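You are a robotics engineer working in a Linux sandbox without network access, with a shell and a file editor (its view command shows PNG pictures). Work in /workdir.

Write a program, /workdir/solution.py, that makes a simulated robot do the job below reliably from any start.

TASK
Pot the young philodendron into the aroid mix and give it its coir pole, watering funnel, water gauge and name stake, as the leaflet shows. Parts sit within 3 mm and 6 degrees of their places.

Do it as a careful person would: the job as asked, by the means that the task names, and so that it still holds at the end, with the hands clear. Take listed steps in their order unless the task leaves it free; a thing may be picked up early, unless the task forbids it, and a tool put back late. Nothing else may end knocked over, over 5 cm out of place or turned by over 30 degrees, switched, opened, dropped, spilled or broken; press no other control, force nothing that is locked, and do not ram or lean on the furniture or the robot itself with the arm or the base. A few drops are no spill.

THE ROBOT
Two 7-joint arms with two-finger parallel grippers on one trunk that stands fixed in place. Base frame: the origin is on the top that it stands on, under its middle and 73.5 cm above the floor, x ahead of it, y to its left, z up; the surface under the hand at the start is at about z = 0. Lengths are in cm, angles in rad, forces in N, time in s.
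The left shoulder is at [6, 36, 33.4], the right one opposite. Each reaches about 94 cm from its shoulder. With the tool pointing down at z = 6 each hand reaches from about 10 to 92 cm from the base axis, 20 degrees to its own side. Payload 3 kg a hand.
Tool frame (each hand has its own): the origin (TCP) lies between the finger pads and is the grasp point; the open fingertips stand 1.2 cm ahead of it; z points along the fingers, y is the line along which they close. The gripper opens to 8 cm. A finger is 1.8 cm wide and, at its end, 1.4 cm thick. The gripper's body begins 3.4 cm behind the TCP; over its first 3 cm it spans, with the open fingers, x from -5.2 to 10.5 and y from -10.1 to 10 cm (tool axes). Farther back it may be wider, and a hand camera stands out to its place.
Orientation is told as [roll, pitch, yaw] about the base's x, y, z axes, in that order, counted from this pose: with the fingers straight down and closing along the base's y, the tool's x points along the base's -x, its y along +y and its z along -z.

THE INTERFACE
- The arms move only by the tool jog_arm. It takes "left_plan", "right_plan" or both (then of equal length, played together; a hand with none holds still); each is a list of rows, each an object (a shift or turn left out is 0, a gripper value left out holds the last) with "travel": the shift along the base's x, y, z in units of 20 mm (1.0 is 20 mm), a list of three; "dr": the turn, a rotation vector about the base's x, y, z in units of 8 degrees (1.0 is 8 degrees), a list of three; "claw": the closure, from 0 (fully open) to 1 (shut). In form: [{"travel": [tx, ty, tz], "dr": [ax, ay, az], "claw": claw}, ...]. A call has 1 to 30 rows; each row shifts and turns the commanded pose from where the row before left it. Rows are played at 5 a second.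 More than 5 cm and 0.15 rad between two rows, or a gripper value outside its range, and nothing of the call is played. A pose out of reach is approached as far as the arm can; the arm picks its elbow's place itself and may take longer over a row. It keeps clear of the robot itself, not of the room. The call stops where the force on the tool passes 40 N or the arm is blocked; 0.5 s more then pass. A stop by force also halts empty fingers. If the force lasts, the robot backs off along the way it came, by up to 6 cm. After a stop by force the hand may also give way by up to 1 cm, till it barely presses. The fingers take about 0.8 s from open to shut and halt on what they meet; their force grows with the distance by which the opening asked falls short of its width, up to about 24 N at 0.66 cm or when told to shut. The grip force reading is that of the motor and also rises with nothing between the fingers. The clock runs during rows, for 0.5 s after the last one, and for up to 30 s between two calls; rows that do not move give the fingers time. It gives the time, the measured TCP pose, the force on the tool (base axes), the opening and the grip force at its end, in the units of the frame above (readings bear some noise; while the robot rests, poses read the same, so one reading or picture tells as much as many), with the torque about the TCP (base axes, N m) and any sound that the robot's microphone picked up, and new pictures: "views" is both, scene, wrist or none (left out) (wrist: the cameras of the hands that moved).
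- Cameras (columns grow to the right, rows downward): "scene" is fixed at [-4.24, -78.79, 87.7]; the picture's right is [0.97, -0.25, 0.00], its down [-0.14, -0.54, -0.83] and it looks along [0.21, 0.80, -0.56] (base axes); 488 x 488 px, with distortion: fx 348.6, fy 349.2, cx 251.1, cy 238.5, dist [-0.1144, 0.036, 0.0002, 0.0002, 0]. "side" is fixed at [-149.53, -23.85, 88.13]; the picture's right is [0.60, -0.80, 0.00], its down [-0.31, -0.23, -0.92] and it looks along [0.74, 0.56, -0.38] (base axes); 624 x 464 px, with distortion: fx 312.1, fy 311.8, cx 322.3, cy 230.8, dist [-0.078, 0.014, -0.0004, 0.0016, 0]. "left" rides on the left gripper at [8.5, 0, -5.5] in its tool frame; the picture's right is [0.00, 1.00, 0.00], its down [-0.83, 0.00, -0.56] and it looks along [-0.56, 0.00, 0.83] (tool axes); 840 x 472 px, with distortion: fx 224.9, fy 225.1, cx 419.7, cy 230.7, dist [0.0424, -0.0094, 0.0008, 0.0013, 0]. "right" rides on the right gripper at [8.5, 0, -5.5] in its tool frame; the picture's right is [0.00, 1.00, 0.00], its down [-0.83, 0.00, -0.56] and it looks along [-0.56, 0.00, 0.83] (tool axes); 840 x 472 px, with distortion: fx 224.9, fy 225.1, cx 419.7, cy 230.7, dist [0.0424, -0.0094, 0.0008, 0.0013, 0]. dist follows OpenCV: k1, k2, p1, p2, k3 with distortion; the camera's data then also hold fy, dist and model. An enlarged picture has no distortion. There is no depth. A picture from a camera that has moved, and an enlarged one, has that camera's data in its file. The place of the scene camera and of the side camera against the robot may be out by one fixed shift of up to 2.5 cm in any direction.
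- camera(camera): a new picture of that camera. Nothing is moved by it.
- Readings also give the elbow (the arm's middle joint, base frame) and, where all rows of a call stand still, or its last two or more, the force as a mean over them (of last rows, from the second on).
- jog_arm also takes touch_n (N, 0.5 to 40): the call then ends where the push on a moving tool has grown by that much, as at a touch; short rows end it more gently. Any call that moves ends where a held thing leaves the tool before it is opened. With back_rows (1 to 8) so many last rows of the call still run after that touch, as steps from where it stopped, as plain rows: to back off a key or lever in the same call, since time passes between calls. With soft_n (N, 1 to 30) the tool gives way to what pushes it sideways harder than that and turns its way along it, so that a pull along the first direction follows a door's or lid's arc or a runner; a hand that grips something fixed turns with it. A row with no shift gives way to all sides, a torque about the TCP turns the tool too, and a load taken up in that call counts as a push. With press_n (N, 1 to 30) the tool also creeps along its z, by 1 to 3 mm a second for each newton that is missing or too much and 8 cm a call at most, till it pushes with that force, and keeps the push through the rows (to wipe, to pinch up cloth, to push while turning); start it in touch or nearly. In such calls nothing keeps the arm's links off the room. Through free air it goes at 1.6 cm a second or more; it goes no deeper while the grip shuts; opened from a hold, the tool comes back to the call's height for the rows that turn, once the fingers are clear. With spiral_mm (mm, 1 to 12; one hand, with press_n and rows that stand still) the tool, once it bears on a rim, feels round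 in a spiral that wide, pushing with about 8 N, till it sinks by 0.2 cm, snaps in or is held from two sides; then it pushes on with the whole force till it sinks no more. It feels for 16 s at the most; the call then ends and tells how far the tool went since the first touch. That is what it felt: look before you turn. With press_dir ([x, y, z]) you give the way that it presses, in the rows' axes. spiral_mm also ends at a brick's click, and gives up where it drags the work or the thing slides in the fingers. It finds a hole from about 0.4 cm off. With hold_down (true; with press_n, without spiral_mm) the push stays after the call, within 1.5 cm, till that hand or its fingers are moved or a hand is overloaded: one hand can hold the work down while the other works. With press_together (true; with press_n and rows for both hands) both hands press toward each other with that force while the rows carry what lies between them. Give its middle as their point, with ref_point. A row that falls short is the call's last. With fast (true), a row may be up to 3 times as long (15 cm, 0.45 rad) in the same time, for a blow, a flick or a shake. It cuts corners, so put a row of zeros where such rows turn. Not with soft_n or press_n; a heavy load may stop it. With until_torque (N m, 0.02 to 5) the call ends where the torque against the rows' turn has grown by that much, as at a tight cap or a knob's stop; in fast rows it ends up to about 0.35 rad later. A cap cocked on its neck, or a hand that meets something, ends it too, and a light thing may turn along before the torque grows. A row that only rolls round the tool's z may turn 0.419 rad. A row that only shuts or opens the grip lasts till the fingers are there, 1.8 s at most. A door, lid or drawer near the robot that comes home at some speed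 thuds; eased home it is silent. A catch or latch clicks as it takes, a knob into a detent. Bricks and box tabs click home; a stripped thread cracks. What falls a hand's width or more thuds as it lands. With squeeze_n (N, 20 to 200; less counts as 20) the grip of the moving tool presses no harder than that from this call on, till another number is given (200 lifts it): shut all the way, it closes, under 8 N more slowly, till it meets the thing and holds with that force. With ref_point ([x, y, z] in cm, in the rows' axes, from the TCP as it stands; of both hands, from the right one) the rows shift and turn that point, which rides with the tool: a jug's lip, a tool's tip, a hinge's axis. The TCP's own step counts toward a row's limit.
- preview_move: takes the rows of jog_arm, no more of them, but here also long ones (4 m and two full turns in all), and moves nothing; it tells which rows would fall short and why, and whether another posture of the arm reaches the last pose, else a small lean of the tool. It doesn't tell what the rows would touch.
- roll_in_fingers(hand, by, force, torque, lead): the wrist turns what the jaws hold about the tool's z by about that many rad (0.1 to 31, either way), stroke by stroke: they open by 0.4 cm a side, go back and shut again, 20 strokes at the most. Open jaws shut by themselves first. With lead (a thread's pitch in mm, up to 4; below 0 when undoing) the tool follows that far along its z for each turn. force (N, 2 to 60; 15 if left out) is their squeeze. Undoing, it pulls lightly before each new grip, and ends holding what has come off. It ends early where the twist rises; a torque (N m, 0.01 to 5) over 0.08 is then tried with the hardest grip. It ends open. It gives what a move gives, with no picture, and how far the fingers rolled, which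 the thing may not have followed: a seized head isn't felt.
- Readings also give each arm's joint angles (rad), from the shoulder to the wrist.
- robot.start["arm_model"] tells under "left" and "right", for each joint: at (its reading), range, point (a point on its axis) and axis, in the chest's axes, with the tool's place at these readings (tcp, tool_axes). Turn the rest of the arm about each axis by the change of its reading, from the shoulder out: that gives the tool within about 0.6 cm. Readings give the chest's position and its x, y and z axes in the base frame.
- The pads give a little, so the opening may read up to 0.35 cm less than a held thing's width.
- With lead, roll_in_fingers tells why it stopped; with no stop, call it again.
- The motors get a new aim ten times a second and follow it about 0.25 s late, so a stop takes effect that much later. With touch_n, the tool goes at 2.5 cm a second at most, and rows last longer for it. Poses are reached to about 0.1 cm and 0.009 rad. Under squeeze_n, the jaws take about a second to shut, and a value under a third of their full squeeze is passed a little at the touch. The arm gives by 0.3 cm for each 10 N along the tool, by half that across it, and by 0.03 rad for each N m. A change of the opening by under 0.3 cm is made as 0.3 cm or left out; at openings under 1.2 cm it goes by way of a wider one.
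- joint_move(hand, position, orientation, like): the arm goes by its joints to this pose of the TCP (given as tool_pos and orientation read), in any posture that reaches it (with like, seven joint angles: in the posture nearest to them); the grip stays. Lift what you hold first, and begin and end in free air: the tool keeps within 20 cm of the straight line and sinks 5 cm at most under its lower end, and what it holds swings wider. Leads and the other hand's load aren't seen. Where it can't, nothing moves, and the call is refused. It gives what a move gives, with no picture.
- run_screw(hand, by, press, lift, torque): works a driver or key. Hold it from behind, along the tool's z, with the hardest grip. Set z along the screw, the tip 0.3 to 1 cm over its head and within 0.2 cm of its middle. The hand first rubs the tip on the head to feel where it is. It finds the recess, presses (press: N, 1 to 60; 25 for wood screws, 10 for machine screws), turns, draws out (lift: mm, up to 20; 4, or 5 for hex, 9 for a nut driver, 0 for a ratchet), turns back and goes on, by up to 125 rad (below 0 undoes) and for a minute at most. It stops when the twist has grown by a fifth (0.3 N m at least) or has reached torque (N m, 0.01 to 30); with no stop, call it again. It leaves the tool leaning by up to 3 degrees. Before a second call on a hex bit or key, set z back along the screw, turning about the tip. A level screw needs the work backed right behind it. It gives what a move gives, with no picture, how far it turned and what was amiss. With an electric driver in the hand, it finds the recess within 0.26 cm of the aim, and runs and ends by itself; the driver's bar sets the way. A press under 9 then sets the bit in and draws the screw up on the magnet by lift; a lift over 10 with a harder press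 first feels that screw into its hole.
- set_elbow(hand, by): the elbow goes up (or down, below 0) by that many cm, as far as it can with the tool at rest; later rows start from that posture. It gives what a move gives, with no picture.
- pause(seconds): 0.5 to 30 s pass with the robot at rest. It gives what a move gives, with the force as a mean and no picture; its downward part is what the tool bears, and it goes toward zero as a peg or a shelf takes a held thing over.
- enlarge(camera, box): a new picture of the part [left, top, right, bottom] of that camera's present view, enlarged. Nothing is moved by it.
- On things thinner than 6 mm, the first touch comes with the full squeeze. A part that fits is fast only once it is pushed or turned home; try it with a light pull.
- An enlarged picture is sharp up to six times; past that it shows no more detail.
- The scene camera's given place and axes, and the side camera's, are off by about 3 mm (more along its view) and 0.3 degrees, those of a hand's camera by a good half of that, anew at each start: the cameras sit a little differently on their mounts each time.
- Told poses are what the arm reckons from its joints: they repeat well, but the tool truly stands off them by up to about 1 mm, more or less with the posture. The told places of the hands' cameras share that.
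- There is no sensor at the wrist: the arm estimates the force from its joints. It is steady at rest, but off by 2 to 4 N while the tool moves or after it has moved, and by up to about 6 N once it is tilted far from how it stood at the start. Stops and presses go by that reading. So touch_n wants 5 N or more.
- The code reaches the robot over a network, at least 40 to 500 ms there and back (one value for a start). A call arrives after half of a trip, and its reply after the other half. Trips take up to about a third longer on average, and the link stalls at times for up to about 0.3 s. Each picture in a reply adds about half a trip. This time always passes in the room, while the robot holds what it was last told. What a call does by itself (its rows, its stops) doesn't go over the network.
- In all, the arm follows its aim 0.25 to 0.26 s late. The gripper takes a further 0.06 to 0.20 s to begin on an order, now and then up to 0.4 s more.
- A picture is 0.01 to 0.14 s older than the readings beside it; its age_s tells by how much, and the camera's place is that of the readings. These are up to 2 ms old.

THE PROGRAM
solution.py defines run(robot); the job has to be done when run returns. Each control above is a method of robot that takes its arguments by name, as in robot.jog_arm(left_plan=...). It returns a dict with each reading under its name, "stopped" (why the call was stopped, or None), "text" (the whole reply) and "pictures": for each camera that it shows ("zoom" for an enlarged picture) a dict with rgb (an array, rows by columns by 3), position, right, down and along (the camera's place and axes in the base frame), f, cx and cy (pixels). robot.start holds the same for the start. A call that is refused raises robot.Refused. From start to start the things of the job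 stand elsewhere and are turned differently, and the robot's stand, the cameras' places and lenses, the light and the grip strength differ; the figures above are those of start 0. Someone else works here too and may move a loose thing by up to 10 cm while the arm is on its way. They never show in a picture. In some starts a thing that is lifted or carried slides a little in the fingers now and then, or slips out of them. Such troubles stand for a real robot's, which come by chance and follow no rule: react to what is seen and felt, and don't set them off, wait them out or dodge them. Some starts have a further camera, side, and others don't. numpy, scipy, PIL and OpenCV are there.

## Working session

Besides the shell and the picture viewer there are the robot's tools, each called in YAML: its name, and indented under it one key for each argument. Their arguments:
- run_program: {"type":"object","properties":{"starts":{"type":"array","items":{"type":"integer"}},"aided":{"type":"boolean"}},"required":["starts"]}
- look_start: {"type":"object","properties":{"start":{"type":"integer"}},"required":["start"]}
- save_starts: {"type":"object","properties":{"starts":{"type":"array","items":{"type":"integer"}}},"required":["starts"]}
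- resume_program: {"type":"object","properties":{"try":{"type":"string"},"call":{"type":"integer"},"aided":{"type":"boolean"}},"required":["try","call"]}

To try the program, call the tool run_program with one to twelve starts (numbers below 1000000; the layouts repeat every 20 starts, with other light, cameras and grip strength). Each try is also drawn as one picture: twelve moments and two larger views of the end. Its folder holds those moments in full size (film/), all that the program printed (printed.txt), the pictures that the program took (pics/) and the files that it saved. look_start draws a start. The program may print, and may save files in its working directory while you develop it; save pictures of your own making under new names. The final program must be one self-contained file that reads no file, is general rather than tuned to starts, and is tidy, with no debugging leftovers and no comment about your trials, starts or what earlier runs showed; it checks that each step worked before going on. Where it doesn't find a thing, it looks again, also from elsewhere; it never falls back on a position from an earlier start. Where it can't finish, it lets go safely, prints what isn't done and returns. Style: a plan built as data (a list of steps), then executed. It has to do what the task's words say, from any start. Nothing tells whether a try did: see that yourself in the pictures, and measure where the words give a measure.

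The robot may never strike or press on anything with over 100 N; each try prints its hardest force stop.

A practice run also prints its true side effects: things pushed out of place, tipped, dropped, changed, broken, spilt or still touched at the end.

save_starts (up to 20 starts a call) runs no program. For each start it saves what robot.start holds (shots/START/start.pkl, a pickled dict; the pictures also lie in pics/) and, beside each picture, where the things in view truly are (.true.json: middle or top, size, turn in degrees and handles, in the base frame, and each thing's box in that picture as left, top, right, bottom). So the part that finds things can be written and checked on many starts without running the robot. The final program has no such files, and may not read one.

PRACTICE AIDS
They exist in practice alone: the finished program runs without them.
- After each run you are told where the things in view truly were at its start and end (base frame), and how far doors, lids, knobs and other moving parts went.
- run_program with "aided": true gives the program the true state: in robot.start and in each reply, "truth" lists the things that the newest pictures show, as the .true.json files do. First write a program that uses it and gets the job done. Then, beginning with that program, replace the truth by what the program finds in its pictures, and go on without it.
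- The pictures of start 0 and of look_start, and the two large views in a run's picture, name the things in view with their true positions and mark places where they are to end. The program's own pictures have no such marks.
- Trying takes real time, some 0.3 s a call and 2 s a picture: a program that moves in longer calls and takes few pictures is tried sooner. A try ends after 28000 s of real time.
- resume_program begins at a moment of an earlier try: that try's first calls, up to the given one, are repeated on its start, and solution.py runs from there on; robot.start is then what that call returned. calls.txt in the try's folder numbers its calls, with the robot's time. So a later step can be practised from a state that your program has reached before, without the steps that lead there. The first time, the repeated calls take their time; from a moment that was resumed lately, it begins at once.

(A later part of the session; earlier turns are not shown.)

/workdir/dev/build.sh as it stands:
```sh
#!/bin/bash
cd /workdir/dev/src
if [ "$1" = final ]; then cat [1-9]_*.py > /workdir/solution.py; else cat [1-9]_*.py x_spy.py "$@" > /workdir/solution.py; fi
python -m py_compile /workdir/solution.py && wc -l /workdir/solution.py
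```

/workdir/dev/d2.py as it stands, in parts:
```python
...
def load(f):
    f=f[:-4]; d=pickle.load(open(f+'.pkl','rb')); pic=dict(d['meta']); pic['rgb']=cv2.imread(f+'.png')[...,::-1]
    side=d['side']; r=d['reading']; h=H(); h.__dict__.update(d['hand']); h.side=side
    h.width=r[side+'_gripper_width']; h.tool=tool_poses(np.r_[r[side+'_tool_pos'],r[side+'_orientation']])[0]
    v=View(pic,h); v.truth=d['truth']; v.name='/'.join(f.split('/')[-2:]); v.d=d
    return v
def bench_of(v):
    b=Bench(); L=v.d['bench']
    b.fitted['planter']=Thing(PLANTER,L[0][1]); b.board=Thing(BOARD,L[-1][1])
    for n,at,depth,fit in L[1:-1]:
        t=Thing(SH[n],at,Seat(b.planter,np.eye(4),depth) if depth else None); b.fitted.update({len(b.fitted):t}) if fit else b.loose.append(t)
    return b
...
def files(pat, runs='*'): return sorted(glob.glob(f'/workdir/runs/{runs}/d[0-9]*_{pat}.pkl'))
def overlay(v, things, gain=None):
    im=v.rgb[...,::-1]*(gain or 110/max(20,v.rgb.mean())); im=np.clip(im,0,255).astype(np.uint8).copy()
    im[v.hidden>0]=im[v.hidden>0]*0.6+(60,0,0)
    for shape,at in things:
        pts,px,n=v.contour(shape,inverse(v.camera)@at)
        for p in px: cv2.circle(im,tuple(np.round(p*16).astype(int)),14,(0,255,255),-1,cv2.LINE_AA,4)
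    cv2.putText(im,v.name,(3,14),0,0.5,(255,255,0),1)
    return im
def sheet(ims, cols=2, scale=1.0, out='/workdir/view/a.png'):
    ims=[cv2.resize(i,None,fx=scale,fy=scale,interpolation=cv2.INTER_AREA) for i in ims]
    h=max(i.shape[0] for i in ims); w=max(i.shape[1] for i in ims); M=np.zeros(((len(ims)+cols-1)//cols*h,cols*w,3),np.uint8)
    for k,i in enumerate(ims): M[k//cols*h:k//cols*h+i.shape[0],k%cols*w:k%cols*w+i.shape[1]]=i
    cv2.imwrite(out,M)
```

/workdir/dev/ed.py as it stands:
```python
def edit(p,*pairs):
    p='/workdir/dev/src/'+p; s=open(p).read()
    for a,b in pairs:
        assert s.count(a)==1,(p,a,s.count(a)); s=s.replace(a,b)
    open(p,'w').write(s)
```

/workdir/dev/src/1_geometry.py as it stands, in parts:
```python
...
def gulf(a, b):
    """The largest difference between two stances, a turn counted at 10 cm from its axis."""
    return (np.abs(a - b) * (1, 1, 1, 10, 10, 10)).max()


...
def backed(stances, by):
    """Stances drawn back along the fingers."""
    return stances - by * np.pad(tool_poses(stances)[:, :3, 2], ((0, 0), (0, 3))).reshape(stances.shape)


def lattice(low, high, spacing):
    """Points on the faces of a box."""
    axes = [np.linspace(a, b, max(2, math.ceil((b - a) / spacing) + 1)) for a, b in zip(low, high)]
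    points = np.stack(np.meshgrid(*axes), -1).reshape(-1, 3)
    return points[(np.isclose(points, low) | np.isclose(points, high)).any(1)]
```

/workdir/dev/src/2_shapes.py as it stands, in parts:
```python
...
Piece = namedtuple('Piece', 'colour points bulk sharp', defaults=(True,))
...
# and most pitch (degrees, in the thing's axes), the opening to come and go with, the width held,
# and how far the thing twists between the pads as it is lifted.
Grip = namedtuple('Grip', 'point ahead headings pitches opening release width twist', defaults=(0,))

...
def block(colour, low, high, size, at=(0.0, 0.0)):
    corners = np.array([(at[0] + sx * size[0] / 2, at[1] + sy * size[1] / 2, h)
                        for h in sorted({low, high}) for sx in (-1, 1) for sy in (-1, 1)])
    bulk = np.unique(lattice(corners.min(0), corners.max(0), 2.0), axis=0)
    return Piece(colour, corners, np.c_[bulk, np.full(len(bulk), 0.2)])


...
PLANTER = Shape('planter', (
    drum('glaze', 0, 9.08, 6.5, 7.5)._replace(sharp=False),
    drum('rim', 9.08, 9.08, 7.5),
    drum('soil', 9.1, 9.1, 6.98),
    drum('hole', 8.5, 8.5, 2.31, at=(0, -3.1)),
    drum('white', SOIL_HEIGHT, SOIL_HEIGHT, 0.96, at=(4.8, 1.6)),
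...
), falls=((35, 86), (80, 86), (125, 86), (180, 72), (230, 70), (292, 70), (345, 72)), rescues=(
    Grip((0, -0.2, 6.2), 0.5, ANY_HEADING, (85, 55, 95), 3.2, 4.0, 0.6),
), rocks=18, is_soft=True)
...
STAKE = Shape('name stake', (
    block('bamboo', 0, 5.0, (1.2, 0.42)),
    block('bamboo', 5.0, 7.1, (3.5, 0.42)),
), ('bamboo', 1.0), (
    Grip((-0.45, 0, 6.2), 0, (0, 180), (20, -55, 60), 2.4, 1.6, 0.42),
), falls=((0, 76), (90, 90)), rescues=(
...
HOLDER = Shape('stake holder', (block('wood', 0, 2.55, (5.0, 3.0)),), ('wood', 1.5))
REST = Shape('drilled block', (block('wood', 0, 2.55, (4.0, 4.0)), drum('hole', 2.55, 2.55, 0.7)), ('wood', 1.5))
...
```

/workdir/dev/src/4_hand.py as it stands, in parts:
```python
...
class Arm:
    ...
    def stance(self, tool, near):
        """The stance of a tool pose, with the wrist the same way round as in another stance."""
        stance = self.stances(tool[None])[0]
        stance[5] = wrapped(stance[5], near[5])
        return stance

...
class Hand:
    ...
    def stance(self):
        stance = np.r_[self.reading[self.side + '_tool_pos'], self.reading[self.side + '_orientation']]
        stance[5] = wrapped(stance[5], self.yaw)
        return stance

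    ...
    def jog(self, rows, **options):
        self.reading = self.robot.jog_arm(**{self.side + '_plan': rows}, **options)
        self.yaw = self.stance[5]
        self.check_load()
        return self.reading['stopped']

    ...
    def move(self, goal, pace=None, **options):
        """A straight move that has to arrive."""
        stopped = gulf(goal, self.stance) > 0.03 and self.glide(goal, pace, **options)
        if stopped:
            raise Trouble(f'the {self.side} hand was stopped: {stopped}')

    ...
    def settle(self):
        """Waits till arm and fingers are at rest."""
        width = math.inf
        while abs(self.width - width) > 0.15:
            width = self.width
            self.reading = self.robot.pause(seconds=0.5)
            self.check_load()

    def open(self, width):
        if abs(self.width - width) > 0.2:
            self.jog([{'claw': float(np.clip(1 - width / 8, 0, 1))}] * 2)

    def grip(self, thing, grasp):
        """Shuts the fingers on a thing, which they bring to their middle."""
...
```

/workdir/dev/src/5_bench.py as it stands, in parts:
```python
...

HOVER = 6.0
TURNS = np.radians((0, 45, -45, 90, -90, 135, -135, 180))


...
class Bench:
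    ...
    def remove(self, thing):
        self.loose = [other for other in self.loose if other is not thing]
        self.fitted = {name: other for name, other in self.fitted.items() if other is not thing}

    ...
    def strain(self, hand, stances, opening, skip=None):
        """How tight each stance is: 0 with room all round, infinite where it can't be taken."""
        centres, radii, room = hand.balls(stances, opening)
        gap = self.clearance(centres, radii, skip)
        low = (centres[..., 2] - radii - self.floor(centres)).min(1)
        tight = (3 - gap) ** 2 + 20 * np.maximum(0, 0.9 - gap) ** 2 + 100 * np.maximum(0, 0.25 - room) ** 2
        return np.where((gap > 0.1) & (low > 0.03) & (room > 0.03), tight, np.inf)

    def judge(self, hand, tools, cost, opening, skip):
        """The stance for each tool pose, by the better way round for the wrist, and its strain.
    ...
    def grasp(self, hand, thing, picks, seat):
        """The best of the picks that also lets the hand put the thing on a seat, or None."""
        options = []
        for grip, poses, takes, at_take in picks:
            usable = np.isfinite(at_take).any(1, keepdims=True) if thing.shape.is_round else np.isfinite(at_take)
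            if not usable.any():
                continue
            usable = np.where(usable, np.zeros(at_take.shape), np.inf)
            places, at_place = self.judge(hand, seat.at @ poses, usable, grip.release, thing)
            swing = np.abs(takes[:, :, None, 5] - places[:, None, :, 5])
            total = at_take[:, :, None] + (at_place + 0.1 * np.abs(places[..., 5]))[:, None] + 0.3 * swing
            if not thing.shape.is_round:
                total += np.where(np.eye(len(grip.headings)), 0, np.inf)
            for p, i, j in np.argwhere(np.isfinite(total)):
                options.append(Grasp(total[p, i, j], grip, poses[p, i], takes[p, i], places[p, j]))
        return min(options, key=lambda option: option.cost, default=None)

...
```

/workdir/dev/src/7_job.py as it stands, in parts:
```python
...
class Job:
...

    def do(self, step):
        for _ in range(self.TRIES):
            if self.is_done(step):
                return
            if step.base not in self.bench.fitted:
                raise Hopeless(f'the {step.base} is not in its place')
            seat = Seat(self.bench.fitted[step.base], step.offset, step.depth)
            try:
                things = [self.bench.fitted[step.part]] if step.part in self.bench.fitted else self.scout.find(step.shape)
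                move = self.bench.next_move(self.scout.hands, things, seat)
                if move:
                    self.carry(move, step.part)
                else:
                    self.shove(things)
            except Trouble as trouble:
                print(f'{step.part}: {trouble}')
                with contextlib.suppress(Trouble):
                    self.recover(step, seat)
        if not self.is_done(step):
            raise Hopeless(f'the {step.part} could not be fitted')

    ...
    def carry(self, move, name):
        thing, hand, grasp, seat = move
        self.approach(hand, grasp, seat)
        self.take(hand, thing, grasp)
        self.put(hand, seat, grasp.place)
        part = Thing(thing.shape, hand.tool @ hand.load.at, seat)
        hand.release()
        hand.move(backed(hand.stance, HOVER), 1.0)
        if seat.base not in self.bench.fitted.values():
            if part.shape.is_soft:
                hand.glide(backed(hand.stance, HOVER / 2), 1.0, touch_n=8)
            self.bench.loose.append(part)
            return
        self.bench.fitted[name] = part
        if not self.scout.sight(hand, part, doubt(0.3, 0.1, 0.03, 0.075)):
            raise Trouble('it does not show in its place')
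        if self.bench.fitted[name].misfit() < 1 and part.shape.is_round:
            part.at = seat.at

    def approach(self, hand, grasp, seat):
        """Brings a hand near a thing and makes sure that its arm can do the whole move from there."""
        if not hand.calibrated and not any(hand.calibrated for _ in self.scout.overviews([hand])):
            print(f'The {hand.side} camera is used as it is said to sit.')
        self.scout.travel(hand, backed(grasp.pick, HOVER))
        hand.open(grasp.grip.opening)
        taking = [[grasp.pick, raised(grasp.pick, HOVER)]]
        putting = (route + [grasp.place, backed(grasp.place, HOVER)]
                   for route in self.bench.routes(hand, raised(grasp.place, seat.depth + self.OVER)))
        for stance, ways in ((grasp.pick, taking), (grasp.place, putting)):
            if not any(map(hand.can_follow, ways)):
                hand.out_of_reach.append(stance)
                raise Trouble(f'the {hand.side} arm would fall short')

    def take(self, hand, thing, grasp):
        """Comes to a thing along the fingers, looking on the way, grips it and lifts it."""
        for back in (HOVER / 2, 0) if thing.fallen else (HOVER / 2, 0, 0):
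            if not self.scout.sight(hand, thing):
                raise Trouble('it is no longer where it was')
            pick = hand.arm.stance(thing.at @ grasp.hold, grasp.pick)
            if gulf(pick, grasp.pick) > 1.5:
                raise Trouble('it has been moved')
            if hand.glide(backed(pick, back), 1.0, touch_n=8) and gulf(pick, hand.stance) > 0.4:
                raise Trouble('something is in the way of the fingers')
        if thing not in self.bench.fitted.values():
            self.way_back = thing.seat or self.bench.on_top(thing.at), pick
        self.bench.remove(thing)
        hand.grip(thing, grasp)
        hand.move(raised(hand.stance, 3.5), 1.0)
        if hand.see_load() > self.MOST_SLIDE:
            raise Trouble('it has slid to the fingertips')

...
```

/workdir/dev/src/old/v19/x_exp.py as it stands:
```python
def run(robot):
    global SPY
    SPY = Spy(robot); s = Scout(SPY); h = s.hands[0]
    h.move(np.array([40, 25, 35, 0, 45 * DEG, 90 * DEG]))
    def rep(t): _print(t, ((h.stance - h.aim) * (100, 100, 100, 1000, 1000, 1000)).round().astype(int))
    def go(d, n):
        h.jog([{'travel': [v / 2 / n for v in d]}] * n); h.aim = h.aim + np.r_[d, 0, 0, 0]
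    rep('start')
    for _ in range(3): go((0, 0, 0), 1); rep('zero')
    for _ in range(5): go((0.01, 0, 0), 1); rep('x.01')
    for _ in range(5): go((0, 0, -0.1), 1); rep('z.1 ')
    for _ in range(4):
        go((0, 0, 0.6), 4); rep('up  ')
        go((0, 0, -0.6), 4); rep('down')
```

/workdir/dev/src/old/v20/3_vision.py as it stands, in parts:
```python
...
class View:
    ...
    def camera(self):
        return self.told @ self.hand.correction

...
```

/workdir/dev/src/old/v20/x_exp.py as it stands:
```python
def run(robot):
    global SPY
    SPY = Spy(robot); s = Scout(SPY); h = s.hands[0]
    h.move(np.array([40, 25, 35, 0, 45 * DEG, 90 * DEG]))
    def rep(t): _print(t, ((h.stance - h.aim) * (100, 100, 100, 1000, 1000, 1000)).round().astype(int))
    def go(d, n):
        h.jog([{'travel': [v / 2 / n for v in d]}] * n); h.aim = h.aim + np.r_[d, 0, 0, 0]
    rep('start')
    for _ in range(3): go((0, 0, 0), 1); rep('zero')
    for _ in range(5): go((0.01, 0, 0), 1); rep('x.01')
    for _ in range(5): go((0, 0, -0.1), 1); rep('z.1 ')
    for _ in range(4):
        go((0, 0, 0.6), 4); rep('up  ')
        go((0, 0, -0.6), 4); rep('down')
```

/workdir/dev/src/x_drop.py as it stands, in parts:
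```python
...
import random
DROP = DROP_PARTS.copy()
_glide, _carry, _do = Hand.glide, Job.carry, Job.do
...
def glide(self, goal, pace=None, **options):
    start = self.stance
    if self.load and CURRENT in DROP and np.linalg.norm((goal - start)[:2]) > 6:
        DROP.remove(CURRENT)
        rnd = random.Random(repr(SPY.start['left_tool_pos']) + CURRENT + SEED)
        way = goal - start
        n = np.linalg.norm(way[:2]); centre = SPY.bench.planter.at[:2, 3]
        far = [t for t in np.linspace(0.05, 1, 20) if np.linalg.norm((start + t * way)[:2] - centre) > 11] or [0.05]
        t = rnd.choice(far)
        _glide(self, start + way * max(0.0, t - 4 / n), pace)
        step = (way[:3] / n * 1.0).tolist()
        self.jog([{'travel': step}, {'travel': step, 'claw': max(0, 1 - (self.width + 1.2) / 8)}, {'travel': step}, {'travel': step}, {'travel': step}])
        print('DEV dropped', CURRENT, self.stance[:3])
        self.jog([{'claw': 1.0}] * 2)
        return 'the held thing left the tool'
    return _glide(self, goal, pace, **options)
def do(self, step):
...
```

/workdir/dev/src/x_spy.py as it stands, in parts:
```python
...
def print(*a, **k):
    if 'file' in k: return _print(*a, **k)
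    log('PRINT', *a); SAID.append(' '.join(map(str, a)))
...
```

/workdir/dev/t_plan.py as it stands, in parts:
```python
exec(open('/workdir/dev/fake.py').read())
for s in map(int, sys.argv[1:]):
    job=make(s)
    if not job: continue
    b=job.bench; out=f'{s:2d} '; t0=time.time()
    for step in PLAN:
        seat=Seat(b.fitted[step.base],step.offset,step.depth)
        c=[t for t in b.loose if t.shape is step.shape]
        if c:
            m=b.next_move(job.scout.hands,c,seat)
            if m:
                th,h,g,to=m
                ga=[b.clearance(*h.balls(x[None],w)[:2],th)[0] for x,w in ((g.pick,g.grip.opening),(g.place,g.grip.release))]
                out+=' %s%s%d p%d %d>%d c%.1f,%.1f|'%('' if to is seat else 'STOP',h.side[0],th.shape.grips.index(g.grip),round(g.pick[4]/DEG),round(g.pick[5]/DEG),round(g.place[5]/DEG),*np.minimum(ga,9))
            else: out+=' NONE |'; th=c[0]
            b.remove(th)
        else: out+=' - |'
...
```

```bash
cd /workdir; grep "PRINT\|GRASP\|SHOVE\|thud" runs/033_start4/log.txt | cut -c1-170 | sed -n '8,60p'
```

```text
[253 p32] PRINT philodendron: it has been moved
[263 p33] GRASP 1s left philodendron tilt 77 at [34.03 18.09  4.32] grip 3 [34. 20.  5.] [24. -1. 42.] -> board0 [35. 19.  7.] [ 0. 75. 24.]
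[271 p34] PRINT philodendron: it has been moved
[279 p35] GRASP 1s right philodendron tilt 74 at [34.   18.11  4.31] grip 3 [33. 20.  5.] [-30. -15.  68.] -> board0 [ 28. -35.   7.] [-0. 55. 81.]
[318 p40] GRASP 0s right philodendron tilt 0 at [ 29.63 -37.04   8.45] grip 0 [ 30. -36.  15.] [ -0.  20. -29.] -> planter0 [30. -2. 20.] [ -0.  20. 192.]
[365 p48] GRASP 2s left gauge tilt 0 at [33.47 36.71  4.64] grip 0 [33. 37.  7.] [  0.  30. -45.] -> planter0 [37. -6. 13.] [  0.  30. -75.]
[388 p52]    >> heard: thud
[388 p52] PRINT DEV dropped water gauge [34.15 26.53 28.08]
[389 p52] PRINT water gauge: it is not in the fingers
[397 p53] GRASP 8s None
[397 p53] SHOVE 3s gauge [39.98 28.27  1.9 ] ('left', array([39.64, 21.65,  3.09]), array([   0.,   40., -152.]), array([40.19, 34.24,  3.09]))
[412 p54] GRASP 4s left gauge tilt 93 at [39.64 30.05  1.9 ] grip 1 [38. 29.  2.] [  -0.   43. -131.] -> planter0 [37. -6. 12.] [  -0.  -50. -165.]
[424 p56] PRINT water gauge: something is in the way of the fingers
[432 p57] GRASP 4s left gauge tilt 93 at [39.67 30.1   1.9 ] grip 1 [39. 29.  2.] [  -0.   48. -131.] -> planter0 [37. -6. 12.] [  -0.  -45. -165.]
[444 p59] PRINT water gauge: something is in the way of the fingers
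[452 p60] GRASP 4s left gauge tilt 93 at [39.66 30.07  1.9 ] grip 1 [39. 29.  2.] [   0.   43. -130.] -> planter0 [37. -6. 12.] [  -0.  -50. -165.]
[464 p62] PRINT water gauge: something is in the way of the fingers
[472 p63] GRASP 4s left gauge tilt 93 at [39.63 29.99  1.9 ] grip 1 [38. 29.  2.] [  -0.   38. -131.] -> planter0 [37. -6. 12.] [  -0.  -55. -165.]
[484 p65] PRINT water gauge: something is in the way of the fingers
[492 p66] GRASP 4s left gauge tilt 93 at [39.69 30.04  1.9 ] grip 1 [39. 29.  2.] [  -0.   43. -131.] -> planter0 [37. -6. 12.] [  -0.  -50. -165.]
[504 p68] PRINT water gauge: something is in the way of the fingers
[512 p69] GRASP 4s left gauge tilt 93 at [39.68 30.05  1.9 ] grip 1 [39. 29.  2.] [  -0.   48. -131.] -> planter0 [37. -6. 12.] [  -0.  -45. -165.]
[524 p71] PRINT water gauge: something is in the way of the fingers
[532 p72] GRASP 4s left gauge tilt 93 at [39.72 30.12  1.9 ] grip 1 [39. 29.  2.] [   0.   43. -131.] -> planter0 [37. -6. 12.] [  -0.  -50. -165.]
[544 p74] PRINT water gauge: something is in the way of the fingers
[552 p75] GRASP 4s right gauge tilt 93 at [39.63 29.97  1.9 ] grip 1 [38. 29.  2.] [ -0. -18.  49.] -> planter0 [37. -7. 12.] [  0.  75. -45.]
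[567 p77] PRINT water gauge: something is in the way of the fingers
[577 p78] GRASP 4s left gauge tilt 93 at [39.69 30.08  1.9 ] grip 1 [39. 29.  2.] [  -0.   38. -131.] -> planter0 [37. -6. 12.] [  -0.  -55. -165.]
[589 p80] PRINT water gauge: something is in the way of the fingers
[597 p81] GRASP 4s left gauge tilt 93 at [39.68 30.07  1.9 ] grip 1 [39. 29.  2.] [  -0.   43. -131.] -> planter0 [37. -6. 12.] [  -0.  -50. -165.]
[609 p83] PRINT water gauge: something is in the way of the fingers
[617 p84] GRASP 4s left gauge tilt 93 at [39.68 30.13  1.9 ] grip 1 [39. 29.  2.] [   0.   43. -130.] -> planter0 [37. -6. 12.] [  -0.  -50. -165.]
[629 p86] PRINT water gauge: something is in the way of the fingers
[637 p87] GRASP 4s left gauge tilt 93 at [39.67 29.97  1.9 ] grip 1 [39. 29.  2.] [  -0.   38. -131.] -> planter0 [37. -6. 12.] [  -0.  -55. -165.]
[649 p89] PRINT water gauge: something is in the way of the fingers
[657 p90] GRASP 4s left gauge tilt 93 at [39.7  30.08  1.9 ] grip 1 [39. 29.  2.] [  -0.   43. -131.] -> planter0 [37. -6. 12.] [  -0.  -50. -165.]
[669 p92] PRINT water gauge: something is in the way of the fingers
[677 p93] GRASP 4s left gauge tilt 93 at [39.7  30.06  1.9 ] grip 1 [39. 29.  2.] [  -0.   43. -131.] -> planter0 [37. -6. 12.] [  -0.  -50. -165.]
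[689 p95] PRINT water gauge: something is in the way of the fingers
[690 p95] PRINT HOPELESS water gauge the water gauge could not be fitted
[698 p96] GRASP 0s left stake tilt 0 at [43.03 28.67  4.84] grip 0 [43. 29.  7.] [-0. 60. 92.] -> planter0 [36.  4. 13.] [-0. 60. 90.]
[721 p100]    >> heard: thud
[721 p100] PRINT DEV dropped name stake [37.66  9.11 20.38]
[722 p100] PRINT name stake: it is not in the fingers
[789 p108] GRASP 1s None
[789 p108] SHOVE 1s stake [35.57 15.33  1.1 ] ('left', array([31.95, 10.88,  2.49]), array([ 0., 40., 58.]), array([34.7 , 15.3 ,  2.49]))
[804 p109] GRASP 1s left stake tilt 90 at [36.92 18.18  1.1 ] grip 2 [34. 18.  2.] [   0.   35. -178.] -> holder0 [44. 29.  7.] [  -0.  -55. -178.]
[864 p115] GRASP 0s left stake tilt 0 at [43.02 28.62  4.84] grip 0 [43. 29.  7.] [ 0. 60. 90.] -> planter0 [36.  4. 13.] [-0. 60. 90.]
[909 p123] GRASP 1s right pole tilt 0 at [ 41.79 -17.75   5.32] grip 0 [ 42. -18.   7.] [  0.  20. -15.] -> planter0 [38. -2. 16.] [  0.  20. -30.]
[952 p131] GRASP 1s right pole tilt 0 at [ 32.81 -17.19   5.32] grip 0 [ 33. -17.   7.] [-0. 10. 60.] -> pole0 [38. -1. 23.] [ 0. 10. 60.]
[975 p135]    >> heard: thud
[975 p135] PRINT DEV dropped second pole section [36.87 -6.87 28.  ]
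[976 p135] PRINT second pole section: it is not in the fingers
```

```bash
cd /workdir; dev/L 033_start4 412 426 200 | grep -v confirm | head -40; cat dev/d2.py | head -60
```

```text
[412 p54] stock 3.1s 
[412 p54] GRASP 4s left gauge tilt 93 at [39.64 30.05  1.9 ] grip 1 [38. 29.  2.] [  -0.   43. -131.] -> planter0 [37. -6. 12.] [  -0.  -50. -165.]
[414 p54] jog l 25 [35.86 25.73 30.97] [  -0.1   42.9 -131.3] w 7.99 F [-1.6, -1.8, -0.4] 
[415 p54] jog l 10 [35.8  25.64  6.86] [  -0.1   42.9 -131.1] w 7.99 F [-0.5, -2.0, 0.2] 
[416 p54] jog l 2 [35.79 25.66  6.85] [  -0.1   42.9 -131.1] w 3.6 F [-0.4, -1.9, 0.1] 
[420 p55] SIGHT gauge True [42.2  32.8   2.08] err [ 0.06 -0.05 -0.02] tilt 93.0/93 
[421 p55] jog l 6 [37.26 27.01  4.64] [  -0.1   42.9 -130.6] w 3.6 F [-0.6, -2.1, -0.2] 
[423 p56] SIGHT gauge True [42.21 32.78  2.07] err [ 0.06 -0.06 -0.04] tilt 93.0/93 
[424 p56] jog l 6 [38.14 28.11  3.15] [  -0.1   42.9 -130.7] w 3.6 F [-2.6, -1.0, 0.6] stopped in row 5 (left hand): the force on the tool changed by as much as w
[424 p56] PRINT water gauge: something is in the way of the fingers
[425 p56] jog l 9 [35.52 25.03  7.52] [   0.5   43.1 -130.3] w 3.6 F [-0.2, -1.9, -1.3] 
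import pickle, glob, sys, os, time, numpy as np
for f in sorted(glob.glob('/workdir/dev/src/[1-9]_*.py')): exec(compile(open(f).read(),f,'exec'))
np.set_printoptions(precision=2,suppress=True,linewidth=200)
NAMES = {'planter': ('planter', (0, 0, 5.5)), 'philodendron': ('philodendron', (-0.33, -1.83, 7.6)),
         'water gauge': ('gauge', (0, 0, 3.9)), 'name stake': ('stake', (0, 0, 3.55)),
         'pole section': ('pole', (0, 0, 4.5)), 'funnel': ('funnel', (0, 0, 2.4))}
SH={s.name:s for s in (PLANTER,PLANT,GAUGE,STAKE,POLE,FUNNEL,HOLDER,REST,BOARD)}
class H:
    lens=property(lambda h: h.mount@h.correction)
def load(f):
    f=f[:-4]; d=pickle.load(open(f+'.pkl','rb')); pic=dict(d['meta']); pic['rgb']=cv2.imread(f+'.png')[...,::-1]
    side=d['side']; r=d['reading']; h=H(); h.__dict__.update(d['hand']); h.side=side
    h.width=r[side+'_gripper_width']; h.tool=tool_poses(np.r_[r[side+'_tool_pos'],r[side+'_orientation']])[0]
    v=View(pic,h); v.truth=d['truth']; v.name='/'.join(f.split('/')[-2:]); v.d=d
    return v
def bench_of(v):
    b=Bench(); L=v.d['bench']
    b.fitted['planter']=Thing(PLANTER,L[0][1]); b.board=Thing(BOARD,L[-1][1])
    for n,at,depth,fit in L[1:-1]:
        t=Thing(SH[n],at,Seat(b.planter,np.eye(4),depth) if depth else None); b.fitted.update({len(b.fitted):t}) if fit else b.loose.append(t)
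    return b
def err(v,shape,at):
    key,c=NAMES[shape.name]; centre=moved(at,np.array([c]))[0]
    found=[t for t in v.truth if key in t['name']]
    if not found: return np.full(3,np.nan),None
    t=min(found,key=lambda t:np.linalg.norm(centre-t['centre'])); return centre-t['centre'],t
def files(pat, runs='*'): return sorted(glob.glob(f'/workdir/runs/{runs}/d[0-9]*_{pat}.pkl'))
def overlay(v, things, gain=None):
    im=v.rgb[...,::-1]*(gain or 110/max(20,v.rgb.mean())); im=np.clip(im,0,255).astype(np.uint8).copy()
    im[v.hidden>0]=im[v.hidden>0]*0.6+(60,0,0)
    for shape,at in things:
        pts,px,n=v.contour(shape,inverse(v.camera)@at)
        for p in px: cv2.circle(im,tuple(np.round(p*16).astype(int)),14,(0,255,255),-1,cv2.LINE_AA,4)
    cv2.putText(im,v.name,(3,14),0,0.5,(255,255,0),1)
    return im
def sheet(ims, cols=2, scale=1.0, out='/workdir/view/a.png'):
    ims=[cv2.resize(i,None,fx=scale,fy=scale,interpolation=cv2.INTER_AREA) for i in ims]
    h=max(i.shape[0] for i in ims); w=max(i.shape[1] for i in ims); M=np.zeros(((len(ims)+cols-1)//cols*h,cols*w,3),np.uint8)
    for k,i in enumerate(ims): M[k//cols*h:k//cols*h+i.shape[0],k%cols*w:k%cols*w+i.shape[1]]=i
    cv2.imwrite(out,M)
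```

```bash
cd /workdir; grep -A7 "^\[412 p54\] stock" runs/033_start4/log.txt | cut -c1-150; ls runs/033_start4/ | grep "d05[4-6]"; python - <<'E'
exec(open('dev/d2.py').read())
ims=[]
for f in files('*','033_start4')[53:56]:
    v=load(f); b=bench_of(v); ims.append(overlay(v,[(t.shape,t.at) for t in b.loose]))
sheet(ims,2,0.8)
E
```

```text
[412 p54] stock 3.1s 
      block [29.97 28.63  2.17]  
      holder [42.94 28.66  2.17]  
      stake [42.94 28.66  4.84] err [-0.16  0.16 -0.06] tilt 0.0/2 yaw -89.9/-90.0 
      gauge [39.64 30.05  1.9 ] err [-0.06  0.04 -0.01] tilt 93.0/93 
      pole [ 41.94 -17.73   5.32] err [-0.06  0.17 -0.01] tilt 0.0/0 
      pole [ 33.57 -25.05   5.32] err [-0.23  0.15 -0.01] tilt 0.0/0 
      pole [ 32.78 -17.19   5.32] err [-0.22  0.11 -0.01] tilt 0.0/0 
d054_survey_left.pkl
d054_survey_left.png
d055_sight_gauge.pkl
d055_sight_gauge.png
d056_sight_gauge.pkl
d056_sight_gauge.png
```

View /workdir/view/a.png

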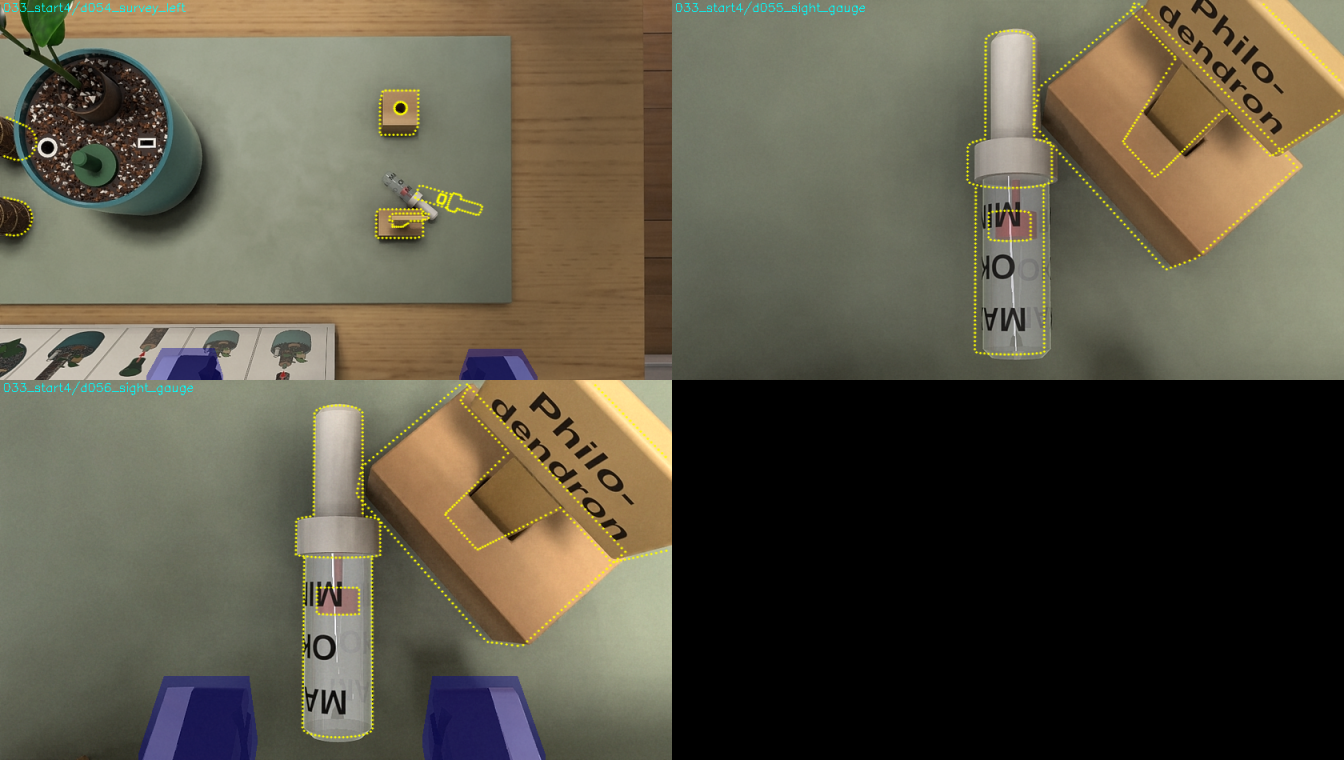

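```bash
cd /workdir; cat dev/src/x_exp.py; sed -n '104,112p' runs/033_start1/calls.txt | cut -c1-200; cat > solution.py <<'E'
import cv2, numpy as np
def run(robot):
    n=0
    def snap(r):
        nonlocal n
        n+=1
        cv2.imwrite('e%d_r.png'%n, robot.camera(camera='right')['pictures']['right']['rgb'][...,::-1])
        cv2.imwrite('e%d_s.png'%n, robot.enlarge(camera='scene',box=[250,180,450,380])['pictures']['zoom']['rgb'][...,::-1])
    snap(0)
    robot.jog_arm(right_plan=[{'claw':0.5}]*2); snap(0)
    for k in range(3):
        robot.jog_arm(right_plan=[{'travel':[0,-0.46,0.19]}]*3); snap(0)
E
```

```text
def run(robot):
    global SPY
    SPY = Spy(robot); s = Scout(SPY); rng = np.random.default_rng(int(robot.start['left_tool_pos'][0]*100))
    data = []
    for h in s.hands:
        o = s.hands[0] if h is s.hands[1] else s.hands[1]
        for q in s.hands: q.move(np.array([38, 56 * q.outward, 38, 0, 0, 0]))
        h.move(np.array([42, 10 * h.outward, 32, 0, 0, 0]))
        n = 0
        while n < 450:
            p = np.array([rng.uniform(14, 50), rng.uniform(-35, 50) * h.outward, rng.uniform(3, 42)])
            tool = pose(*p, rng.normal(0, .1), rng.uniform(-72, 72) * DEG, rng.uniform(0, 7)) @ FINGERS_DOWN
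            goal = h.arm.stances(tool[None])[0]
            start = h.stance
            path = np.linspace(start, goal, 11)
            centres, radii, room = h.balls(path, 8)
            if room.min() < -0.05 and rng.random() < 0.85: continue
            n += 1
            tools = tool_poses(path)
            turns = Rotation.from_matrix(tools[1:, :3, :3] @ tools[:-1, :3, :3].swapaxes(1, 2)).as_rotvec()
            rows = [{'travel': (shift / 2).tolist(), 'dr': (turn / (8 * DEG)).tolist()} for shift, turn in zip(np.diff(path[:, :3], axis=0), turns)]
            out = robot.preview_move(**{h.side + '_plan': rows})
            data.append((h.side, path, out['text'], [k for k in out]))
    pickle.dump((data, robot.start['arm_model'], {k: v for k, v in robot.start.items() if k != 'pictures'}), open('prev.pkl', 'wb'))
    _print(len(data))
104 157.1 s pause
105 157.9 s jog_arm
106 160.0 s jog_arm
107 161.3 s jog_arm
108 163.7 s jog_arm
109 165.6 s jog_arm
110 165.7 s preview_move
111 167.9 s jog_arm
112 172.9 s jog_arm
```

resume_program:
  try: "033_start1"
  call: 106

```text
start 1: the program ran to its end; ended at 166 s after 14 calls; force stops 0; side effects: pole plant is still touched; picture: runs/034_start1/film.png
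truly, at the start (base frame, cm): young philodendron middle [31.9, 11.8, 8.5], turned 131.0 degrees; coir pole section middle [50.7, -14.9, 5.4], turned 141.0 degrees; coir pole section middle [48.8, -35.4, 5.4], turned 96.0 degrees; coir pole section middle [47.9, -27.5, 5.4], turned -80.0 degrees; watering funnel middle [29.8, -46.4, 3.3], turned -129.0 degrees; water gauge middle [42.0, 25.0, 4.8], turned -133.0 degrees; bamboo name stake middle [43.1, 18.5, 4.9], turned -90.0 degrees; leaflet middle [65.6, -12.7, 13.3], turned -88.0 degrees; glazed planter middle [35.0, -11.5, 6.4], turned -90.0 degrees; work board middle [36.2, -11.5, 1.8], turned -90.0 degrees
truly, at the end (base frame, cm): young philodendron middle [28.3, -37.6, 10.9], turned -36.0 degrees; coir pole section middle [50.7, -14.9, 5.4], turned 141.0 degrees; coir pole section middle [48.8, -35.4, 5.4], turned 96.0 degrees; coir pole section middle [47.9, -27.5, 5.4], turned -80.0 degrees; watering funnel middle [29.8, -46.4, 3.3], turned -129.0 degrees; water gauge middle [42.0, 25.0, 4.8], turned -133.0 degrees; bamboo name stake middle [43.1, 18.5, 4.9], turned -90.0 degrees; glazed planter middle [35.0, -11.5, 6.4], turned -90.0 degrees; work board middle [36.2, -11.5, 1.8], turned -90.0 degrees; leaflet middle [65.6, -12.7, 13.3], turned -88.0 degrees
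```

```bash
cd /workdir; python - <<'E'
exec(open('dev/d2.py').read())
ims=[]
for n in (1,2,5):
    a=cv2.imread(f'runs/034_start1/e{n}_r.png')[:,170:670]; b=cv2.imread(f'runs/034_start1/e{n}_s.png'); b=cv2.resize(b,(472,472))
    ims.append(np.hstack([a,b]))
sheet(ims,1,0.75)
E
```

```text
(no output)
```

View /workdir/view/a.png

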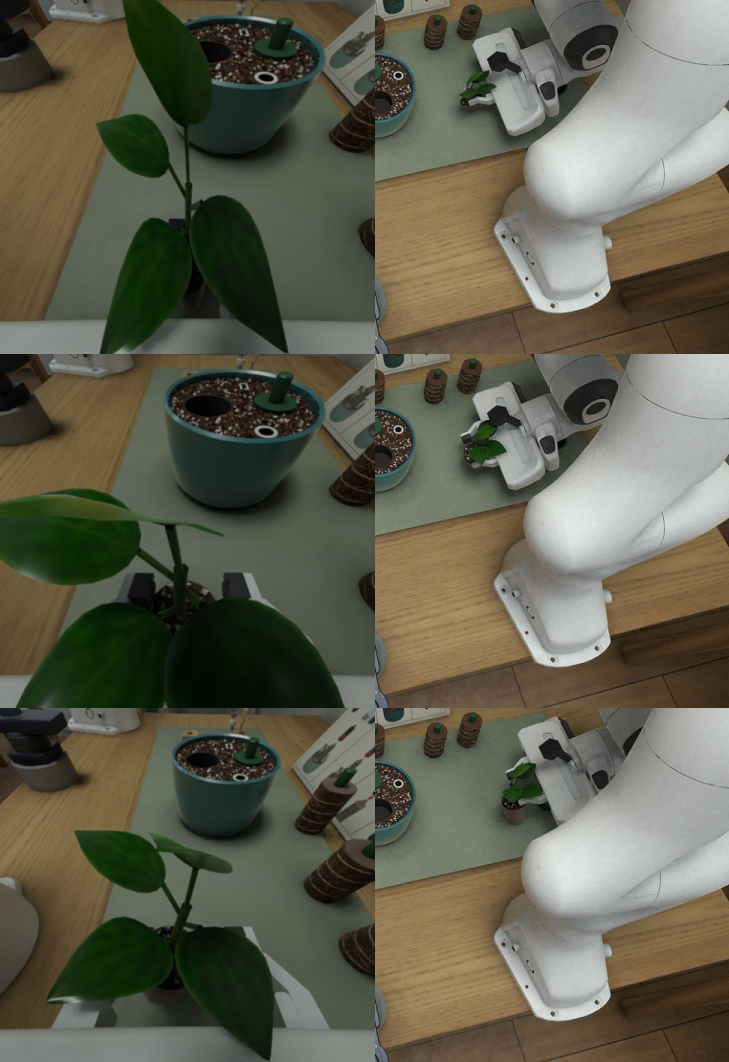

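```bash
cd /workdir; for s in 3 6 7 12; do echo == $s; grep "PRINT\|GRASP\|SHOVE\|thud\|limit at" runs/033_start$s/log.txt | awk '/HOPELESS/{exit} {print}' | grep -v "GRASP .* None\|no hand can\|DEV" | cut -c1-165 | head -14; done
```

```text
== 3
[18 p3] GRASP 0s left philodendron tilt 0 at [35.53 21.09  8.45] grip 0 [36. 20. 15.] [  -0.   -5. -166.] -> planter0 [25.  3. 20.] [  -0.   -5. -168.]
[42 p7]    >> heard: thud
[43 p7] PRINT philodendron: it is not in the fingers
== 6
[18 p3] GRASP 1s right philodendron tilt 0 at [31.72 25.25  8.45] grip 0 [32. 25. 15.] [  0.  10. 173.] -> planter0 [30.  3. 20.] [ -0.  10. 192.]
[40 p6] PRINT philodendron: it is no longer where it was
[50 p7] GRASP 1s right philodendron tilt 0 at [25.9  17.59  8.45] grip 0 [26. 17. 15.] [  0.  10. 174.] -> planter0 [30.  3. 20.] [ -0.  10. 192.]
[77 p11]    >> heard: thud
[78 p11] PRINT philodendron: it is not in the fingers
[154 p20] SHOVE 5s philodendron [24.11  4.7   4.59] None
[160 p21] SHOVE 5s philodendron [24.15  4.65  4.56] None
[165 p22] SHOVE 6s philodendron [24.37  4.84  4.71] None
[170 p23] SHOVE 6s philodendron [24.13  4.78  4.64] None
[193 p26] SHOVE 5s philodendron [24.18  4.65  4.55] None
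[198 p27] SHOVE 4s philodendron [24.17  4.7   4.58] None
[203 p28] SHOVE 6s philodendron [24.2   4.73  4.58] None
[208 p29] SHOVE 6s philodendron [24.2   4.68  4.56] None
[230 p32] SHOVE 5s philodendron [24.09  4.64  4.55] None
== 7
[19 p3] GRASP 1s left philodendron tilt 0 at [37.07 22.9   8.45] grip 0 [37. 23. 15.] [ 0. 10. 26.] -> planter0 [25.  3. 20.] [  -0.   10. -168.]
[42 p7]    >> heard: thud
[43 p7] PRINT philodendron: it is not in the fingers
[51 p8] GRASP 1s right philodendron tilt 85 at [30.69 28.1   5.36] grip 3 [31. 27.  4.] [  7.  -0. 271.] -> board18 [33. 32.  8.] [  5.  67. -90.]
[73 p11] PRINT philodendron: it is no longer where it was
[84 p12] GRASP 2s left philodendron tilt 88 at [31.6  27.93  4.91] grip 3 [31. 27.  4.] [-17.  -3. -87.] -> board18 [33. 32.  8.] [-13.  67. -84.]
== 12
[19 p3] GRASP 1s right philodendron tilt 0 at [26.02 20.7   8.45] grip 0 [26. 21. 15.] [-0. 10. 32.] -> planter0 [25.  3. 20.] [ -0.  10. 192.]
[55 p9]    >> heard: thud
[56 p9] PRINT philodendron: it is not in the fingers
[114 p16] GRASP 2s right philodendron tilt 75 at [31.6  22.45  3.27] grip 3 [30. 22.  5.] [-17.   1. 231.] -> board0 [ 32. -19.   7.] [ -0.  75. -71.]
[159 p21] SHOVE 10s philodendron [30.86 -8.52  4.9 ] ('left', array([ 32.51, -20.08,   3.93]), array([ -0.,  40., -25.]), array([ 31.86, -12.51,   3.93]))
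```

```bash
cd /workdir; python - <<'E'
exec(open('dev/ed.py').read())
edit('1_geometry.py',
('''def lattice(low, high, spacing):''','''def backed_level(stances, by):
    """Stances drawn back without rising."""
    return stances + (backed(stances, by) - stances) * (1, 1, 0, 0, 0, 0)


def lattice(low, high, spacing):'''))
edit('2_shapes.py',
('''    bulk = np.unique(lattice(corners.min(0), corners.max(0), 2.0), axis=0)
    return Piece(colour, corners, np.c_[bulk, np.full(len(bulk), 0.2)])
''','''    radius = min(0.7, min(size) / 2 + 0.1)
    inset = np.array([0.7, 0.7, 0]) * radius
    bulk = np.unique(lattice(corners.min(0) + inset, corners.max(0) - inset, 1.5).round(1), axis=0)
    return Piece(colour, corners, np.c_[bulk, np.full(len(bulk), radius)])
'''))
edit('5_bench.py',
('''            places, at_place = self.judge(hand, seat.at @ poses, usable, grip.release, thing)
''','''            places, at_place = self.judge(hand, seat.at @ poses, usable, grip.release, thing)
            live = np.isfinite(at_place)
            if grip.is_under and live.any():
                at_place[live] += self.strain(hand, backed_level(places[live], UNHOOK), grip.release, thing)
'''),
('''HOVER = 6.0
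''','''HOVER = 6.0
UNHOOK = 9.0
'''))
edit('2_shapes.py',
('''# and how far the thing twists between the pads as it is lifted.
Grip = namedtuple('Grip', 'point ahead headings pitches opening release width twist', defaults=(0,))''',
'''# how far the thing twists between the pads as it is lifted, and whether it overhangs the fingers.
Grip = namedtuple('Grip', 'point ahead headings pitches opening release width twist is_under', defaults=(0, False))'''),
('''(85, 55, 95), 3.2, 4.0, 0.6),''','''(85, 55, 95), 3.2, 4.0, 0.6, is_under=True),'''))
edit('7_job.py',
('''        hand.move(backed(hand.stance, HOVER), 1.0)
        if seat.base not in self.bench.fitted.values():
            if part.shape.is_soft:
                hand.glide(backed(hand.stance, HOVER / 2), 1.0, touch_n=8)
            self.bench.loose.append(part)
''','''        hand.move(backed_level(hand.stance, UNHOOK) if grasp.grip.is_under else backed(hand.stance, HOVER), 1.0)
        if seat.base not in self.bench.fitted.values():
            self.bench.loose.append(part)
'''),
('''gulf(pick, hand.stance) > 0.4:
''','''gulf(pick, hand.stance) > 0.4:
                hand.shunned.append(pick)
'''),
('''    def do(self, step):
''','''    def do(self, step):
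        for hand in self.scout.hands:
            hand.shunned.clear()
'''))
E
sed -i 's/out_of_reach/shunned/g' dev/src/[1-9]_*.py dev/*.py; grep -n "shunned" dev/src/[1-9]_*.py | wc -l
python - <<'E'
exec(open('/workdir/dev/d2.py').read())
for s in (HOLDER,REST,STAKE,PLANTER): print(s.name,[len(p.bulk) for p in s.pieces])
print(STAKE.pieces[1].bulk[:8])
E
python dev/t_plan.py 0 1 2 3 4 5 6 7 8 9 10 11 12 13 14 15 16 17 18 19 2>&1 | grep -i "stake\|gauge\|None" | cut -c1-150 | head -50
```

```text
7
stake holder [34]
drilled block [44, 1]
name stake [10, 12]
planter [6, 1, 1, 1, 1, 1, 4, 2, 2, 2]
[[-1.5   0.    5.    0.31]
 [-1.5   0.    6.    0.31]
 [-1.5   0.    7.1   0.31]
 [-0.5   0.    5.    0.31]
 [-0.5   0.    6.    0.31]
 [-0.5  -0.    7.1   0.31]
 [ 0.5  -0.    5.    0.31]
 [ 0.5  -0.    6.    0.31]]
```

```bash
cd /workdir; python dev/t_plan.py 0 1 2 3 2>&1 | cut -c1-170 | tail -20; cat dev/t_plan.py
```

```text
 0  l0 p10 87>-168 c3.0,3.0| l0 p20 0>0 c3.0,1.3| l0 p60 90>90 c2.6,0.8| r0 p20 15>15 c3.0,1.2| r0 p10 30>30 c3.0,3.0| r0 p10 0>0 c3.0,3.0| r1 p15 0>0 c3.0,3.0| 13s
 1  l0 p10 53>-168 c3.0,3.0| l0 p20 75>0 c3.0,1.3| l0 p60 90>90 c2.6,0.8| r0 p20 15>15 c2.9,1.2| r0 p10 60>60 c2.6,3.0| r0 p10 0>0 c3.0,3.0| r1 p25 -15>-15 c3.0,3.0| 11s
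 2  l0 p10 -55>-168 c3.0,3.0| l0 p20 -15>0 c2.9,1.3| l0 p60 90>90 c2.6,0.8| r0 p20 15>15 c2.9,1.2| r0 p10 -30>-30 c2.4,3.0| r0 p10 -15>-15 c3.0,3.0| r1 p15 0>0 c3.0,3.0| 
 3  l0 p-5 -166>-168 c3.0,3.0| l0 p30 -150>-75 c3.0,1.6| l0 p50 90>90 c2.5,0.7| r0 p20 -30>15 c2.8,1.2| r0 p10 0>0 c3.0,3.0| r0 p40 15>15 c3.0,3.0| r1 p15 0>0 c3.0,3.0| 1
exec(open('/workdir/dev/fake.py').read())
for s in map(int, sys.argv[1:]):
    job=make(s)
    if not job: continue
    b=job.bench; out=f'{s:2d} '; t0=time.time()
    for step in PLAN:
        seat=Seat(b.fitted[step.base],step.offset,step.depth)
        c=[t for t in b.loose if t.shape is step.shape]
        if c:
            m=b.next_move(job.scout.hands,c,seat)
            if m:
                th,h,g,to=m
                ga=[b.clearance(*h.balls(x[None],w)[:2],th)[0] for x,w in ((g.pick,g.grip.opening),(g.place,g.grip.release))]
                out+=' %s%s%d p%d %d>%d c%.1f,%.1f|'%('' if to is seat else 'STOP',h.side[0],th.shape.grips.index(g.grip),round(g.pick[4]/DEG),round(g.pick[5]/DEG),round(g.place[5]/DEG),*np.minimum(ga,9))
            else: out+=' NONE |'; th=c[0]
            b.remove(th)
        else: out+=' - |'
        b.fitted[step.part]=Thing(step.shape,seat.at,seat)
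    print(out,'%.0fs'%(time.time()-t0),flush=True)
```

```bash
cd /workdir; python - <<'E'
exec(open('dev/ed.py').read())
edit('x_drop.py',('''    if self.load and CURRENT in DROP and np.linalg.norm((goal - start)[:2]) > 6:
        DROP.remove(CURRENT)
        rnd = random.Random(repr(SPY.start['left_tool_pos']) + CURRENT + SEED)
        way = goal - start
''','''    rnd = random.Random(repr(SPY.start['left_tool_pos']) + CURRENT + SEED)
    way = goal - start
    if rnd.random() < LIFT_SHARE and self.load and CURRENT in DROP and way[2] > 6:
        DROP.remove(CURRENT)
        _glide(self, start + way * max(0.0, rnd.uniform(0.2, 1) - 4 / way[2]), pace)
        step = [0, 0, 1.0]
        self.jog([{'travel': step}, {'travel': step, 'claw': max(0, 1 - (self.width + 1.2) / 8)}, {'travel': step}, {'travel': step}])
        print('DEV dropped', CURRENT, self.stance[:3])
        self.jog([{'claw': 1.0}] * 2); self.settle()
    if self.load and CURRENT in DROP and np.linalg.norm((goal - start)[:2]) > 6:
        DROP.remove(CURRENT)
'''),('DROP = DROP_PARTS.copy()',"DROP = DROP_PARTS.copy(); CURRENT = ''"))
E
cat > dev/src/x_cfg.py <<'E'

DROP_PARTS = ['philodendron', 'water gauge', 'name stake', 'second pole section', 'funnel']
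SKIP = []
SEED = 'c'
LIFT_SHARE = 0.75
E
dev/build.sh x_cfg.py x_drop.py
```

```text
1873 /workdir/solution.py
```

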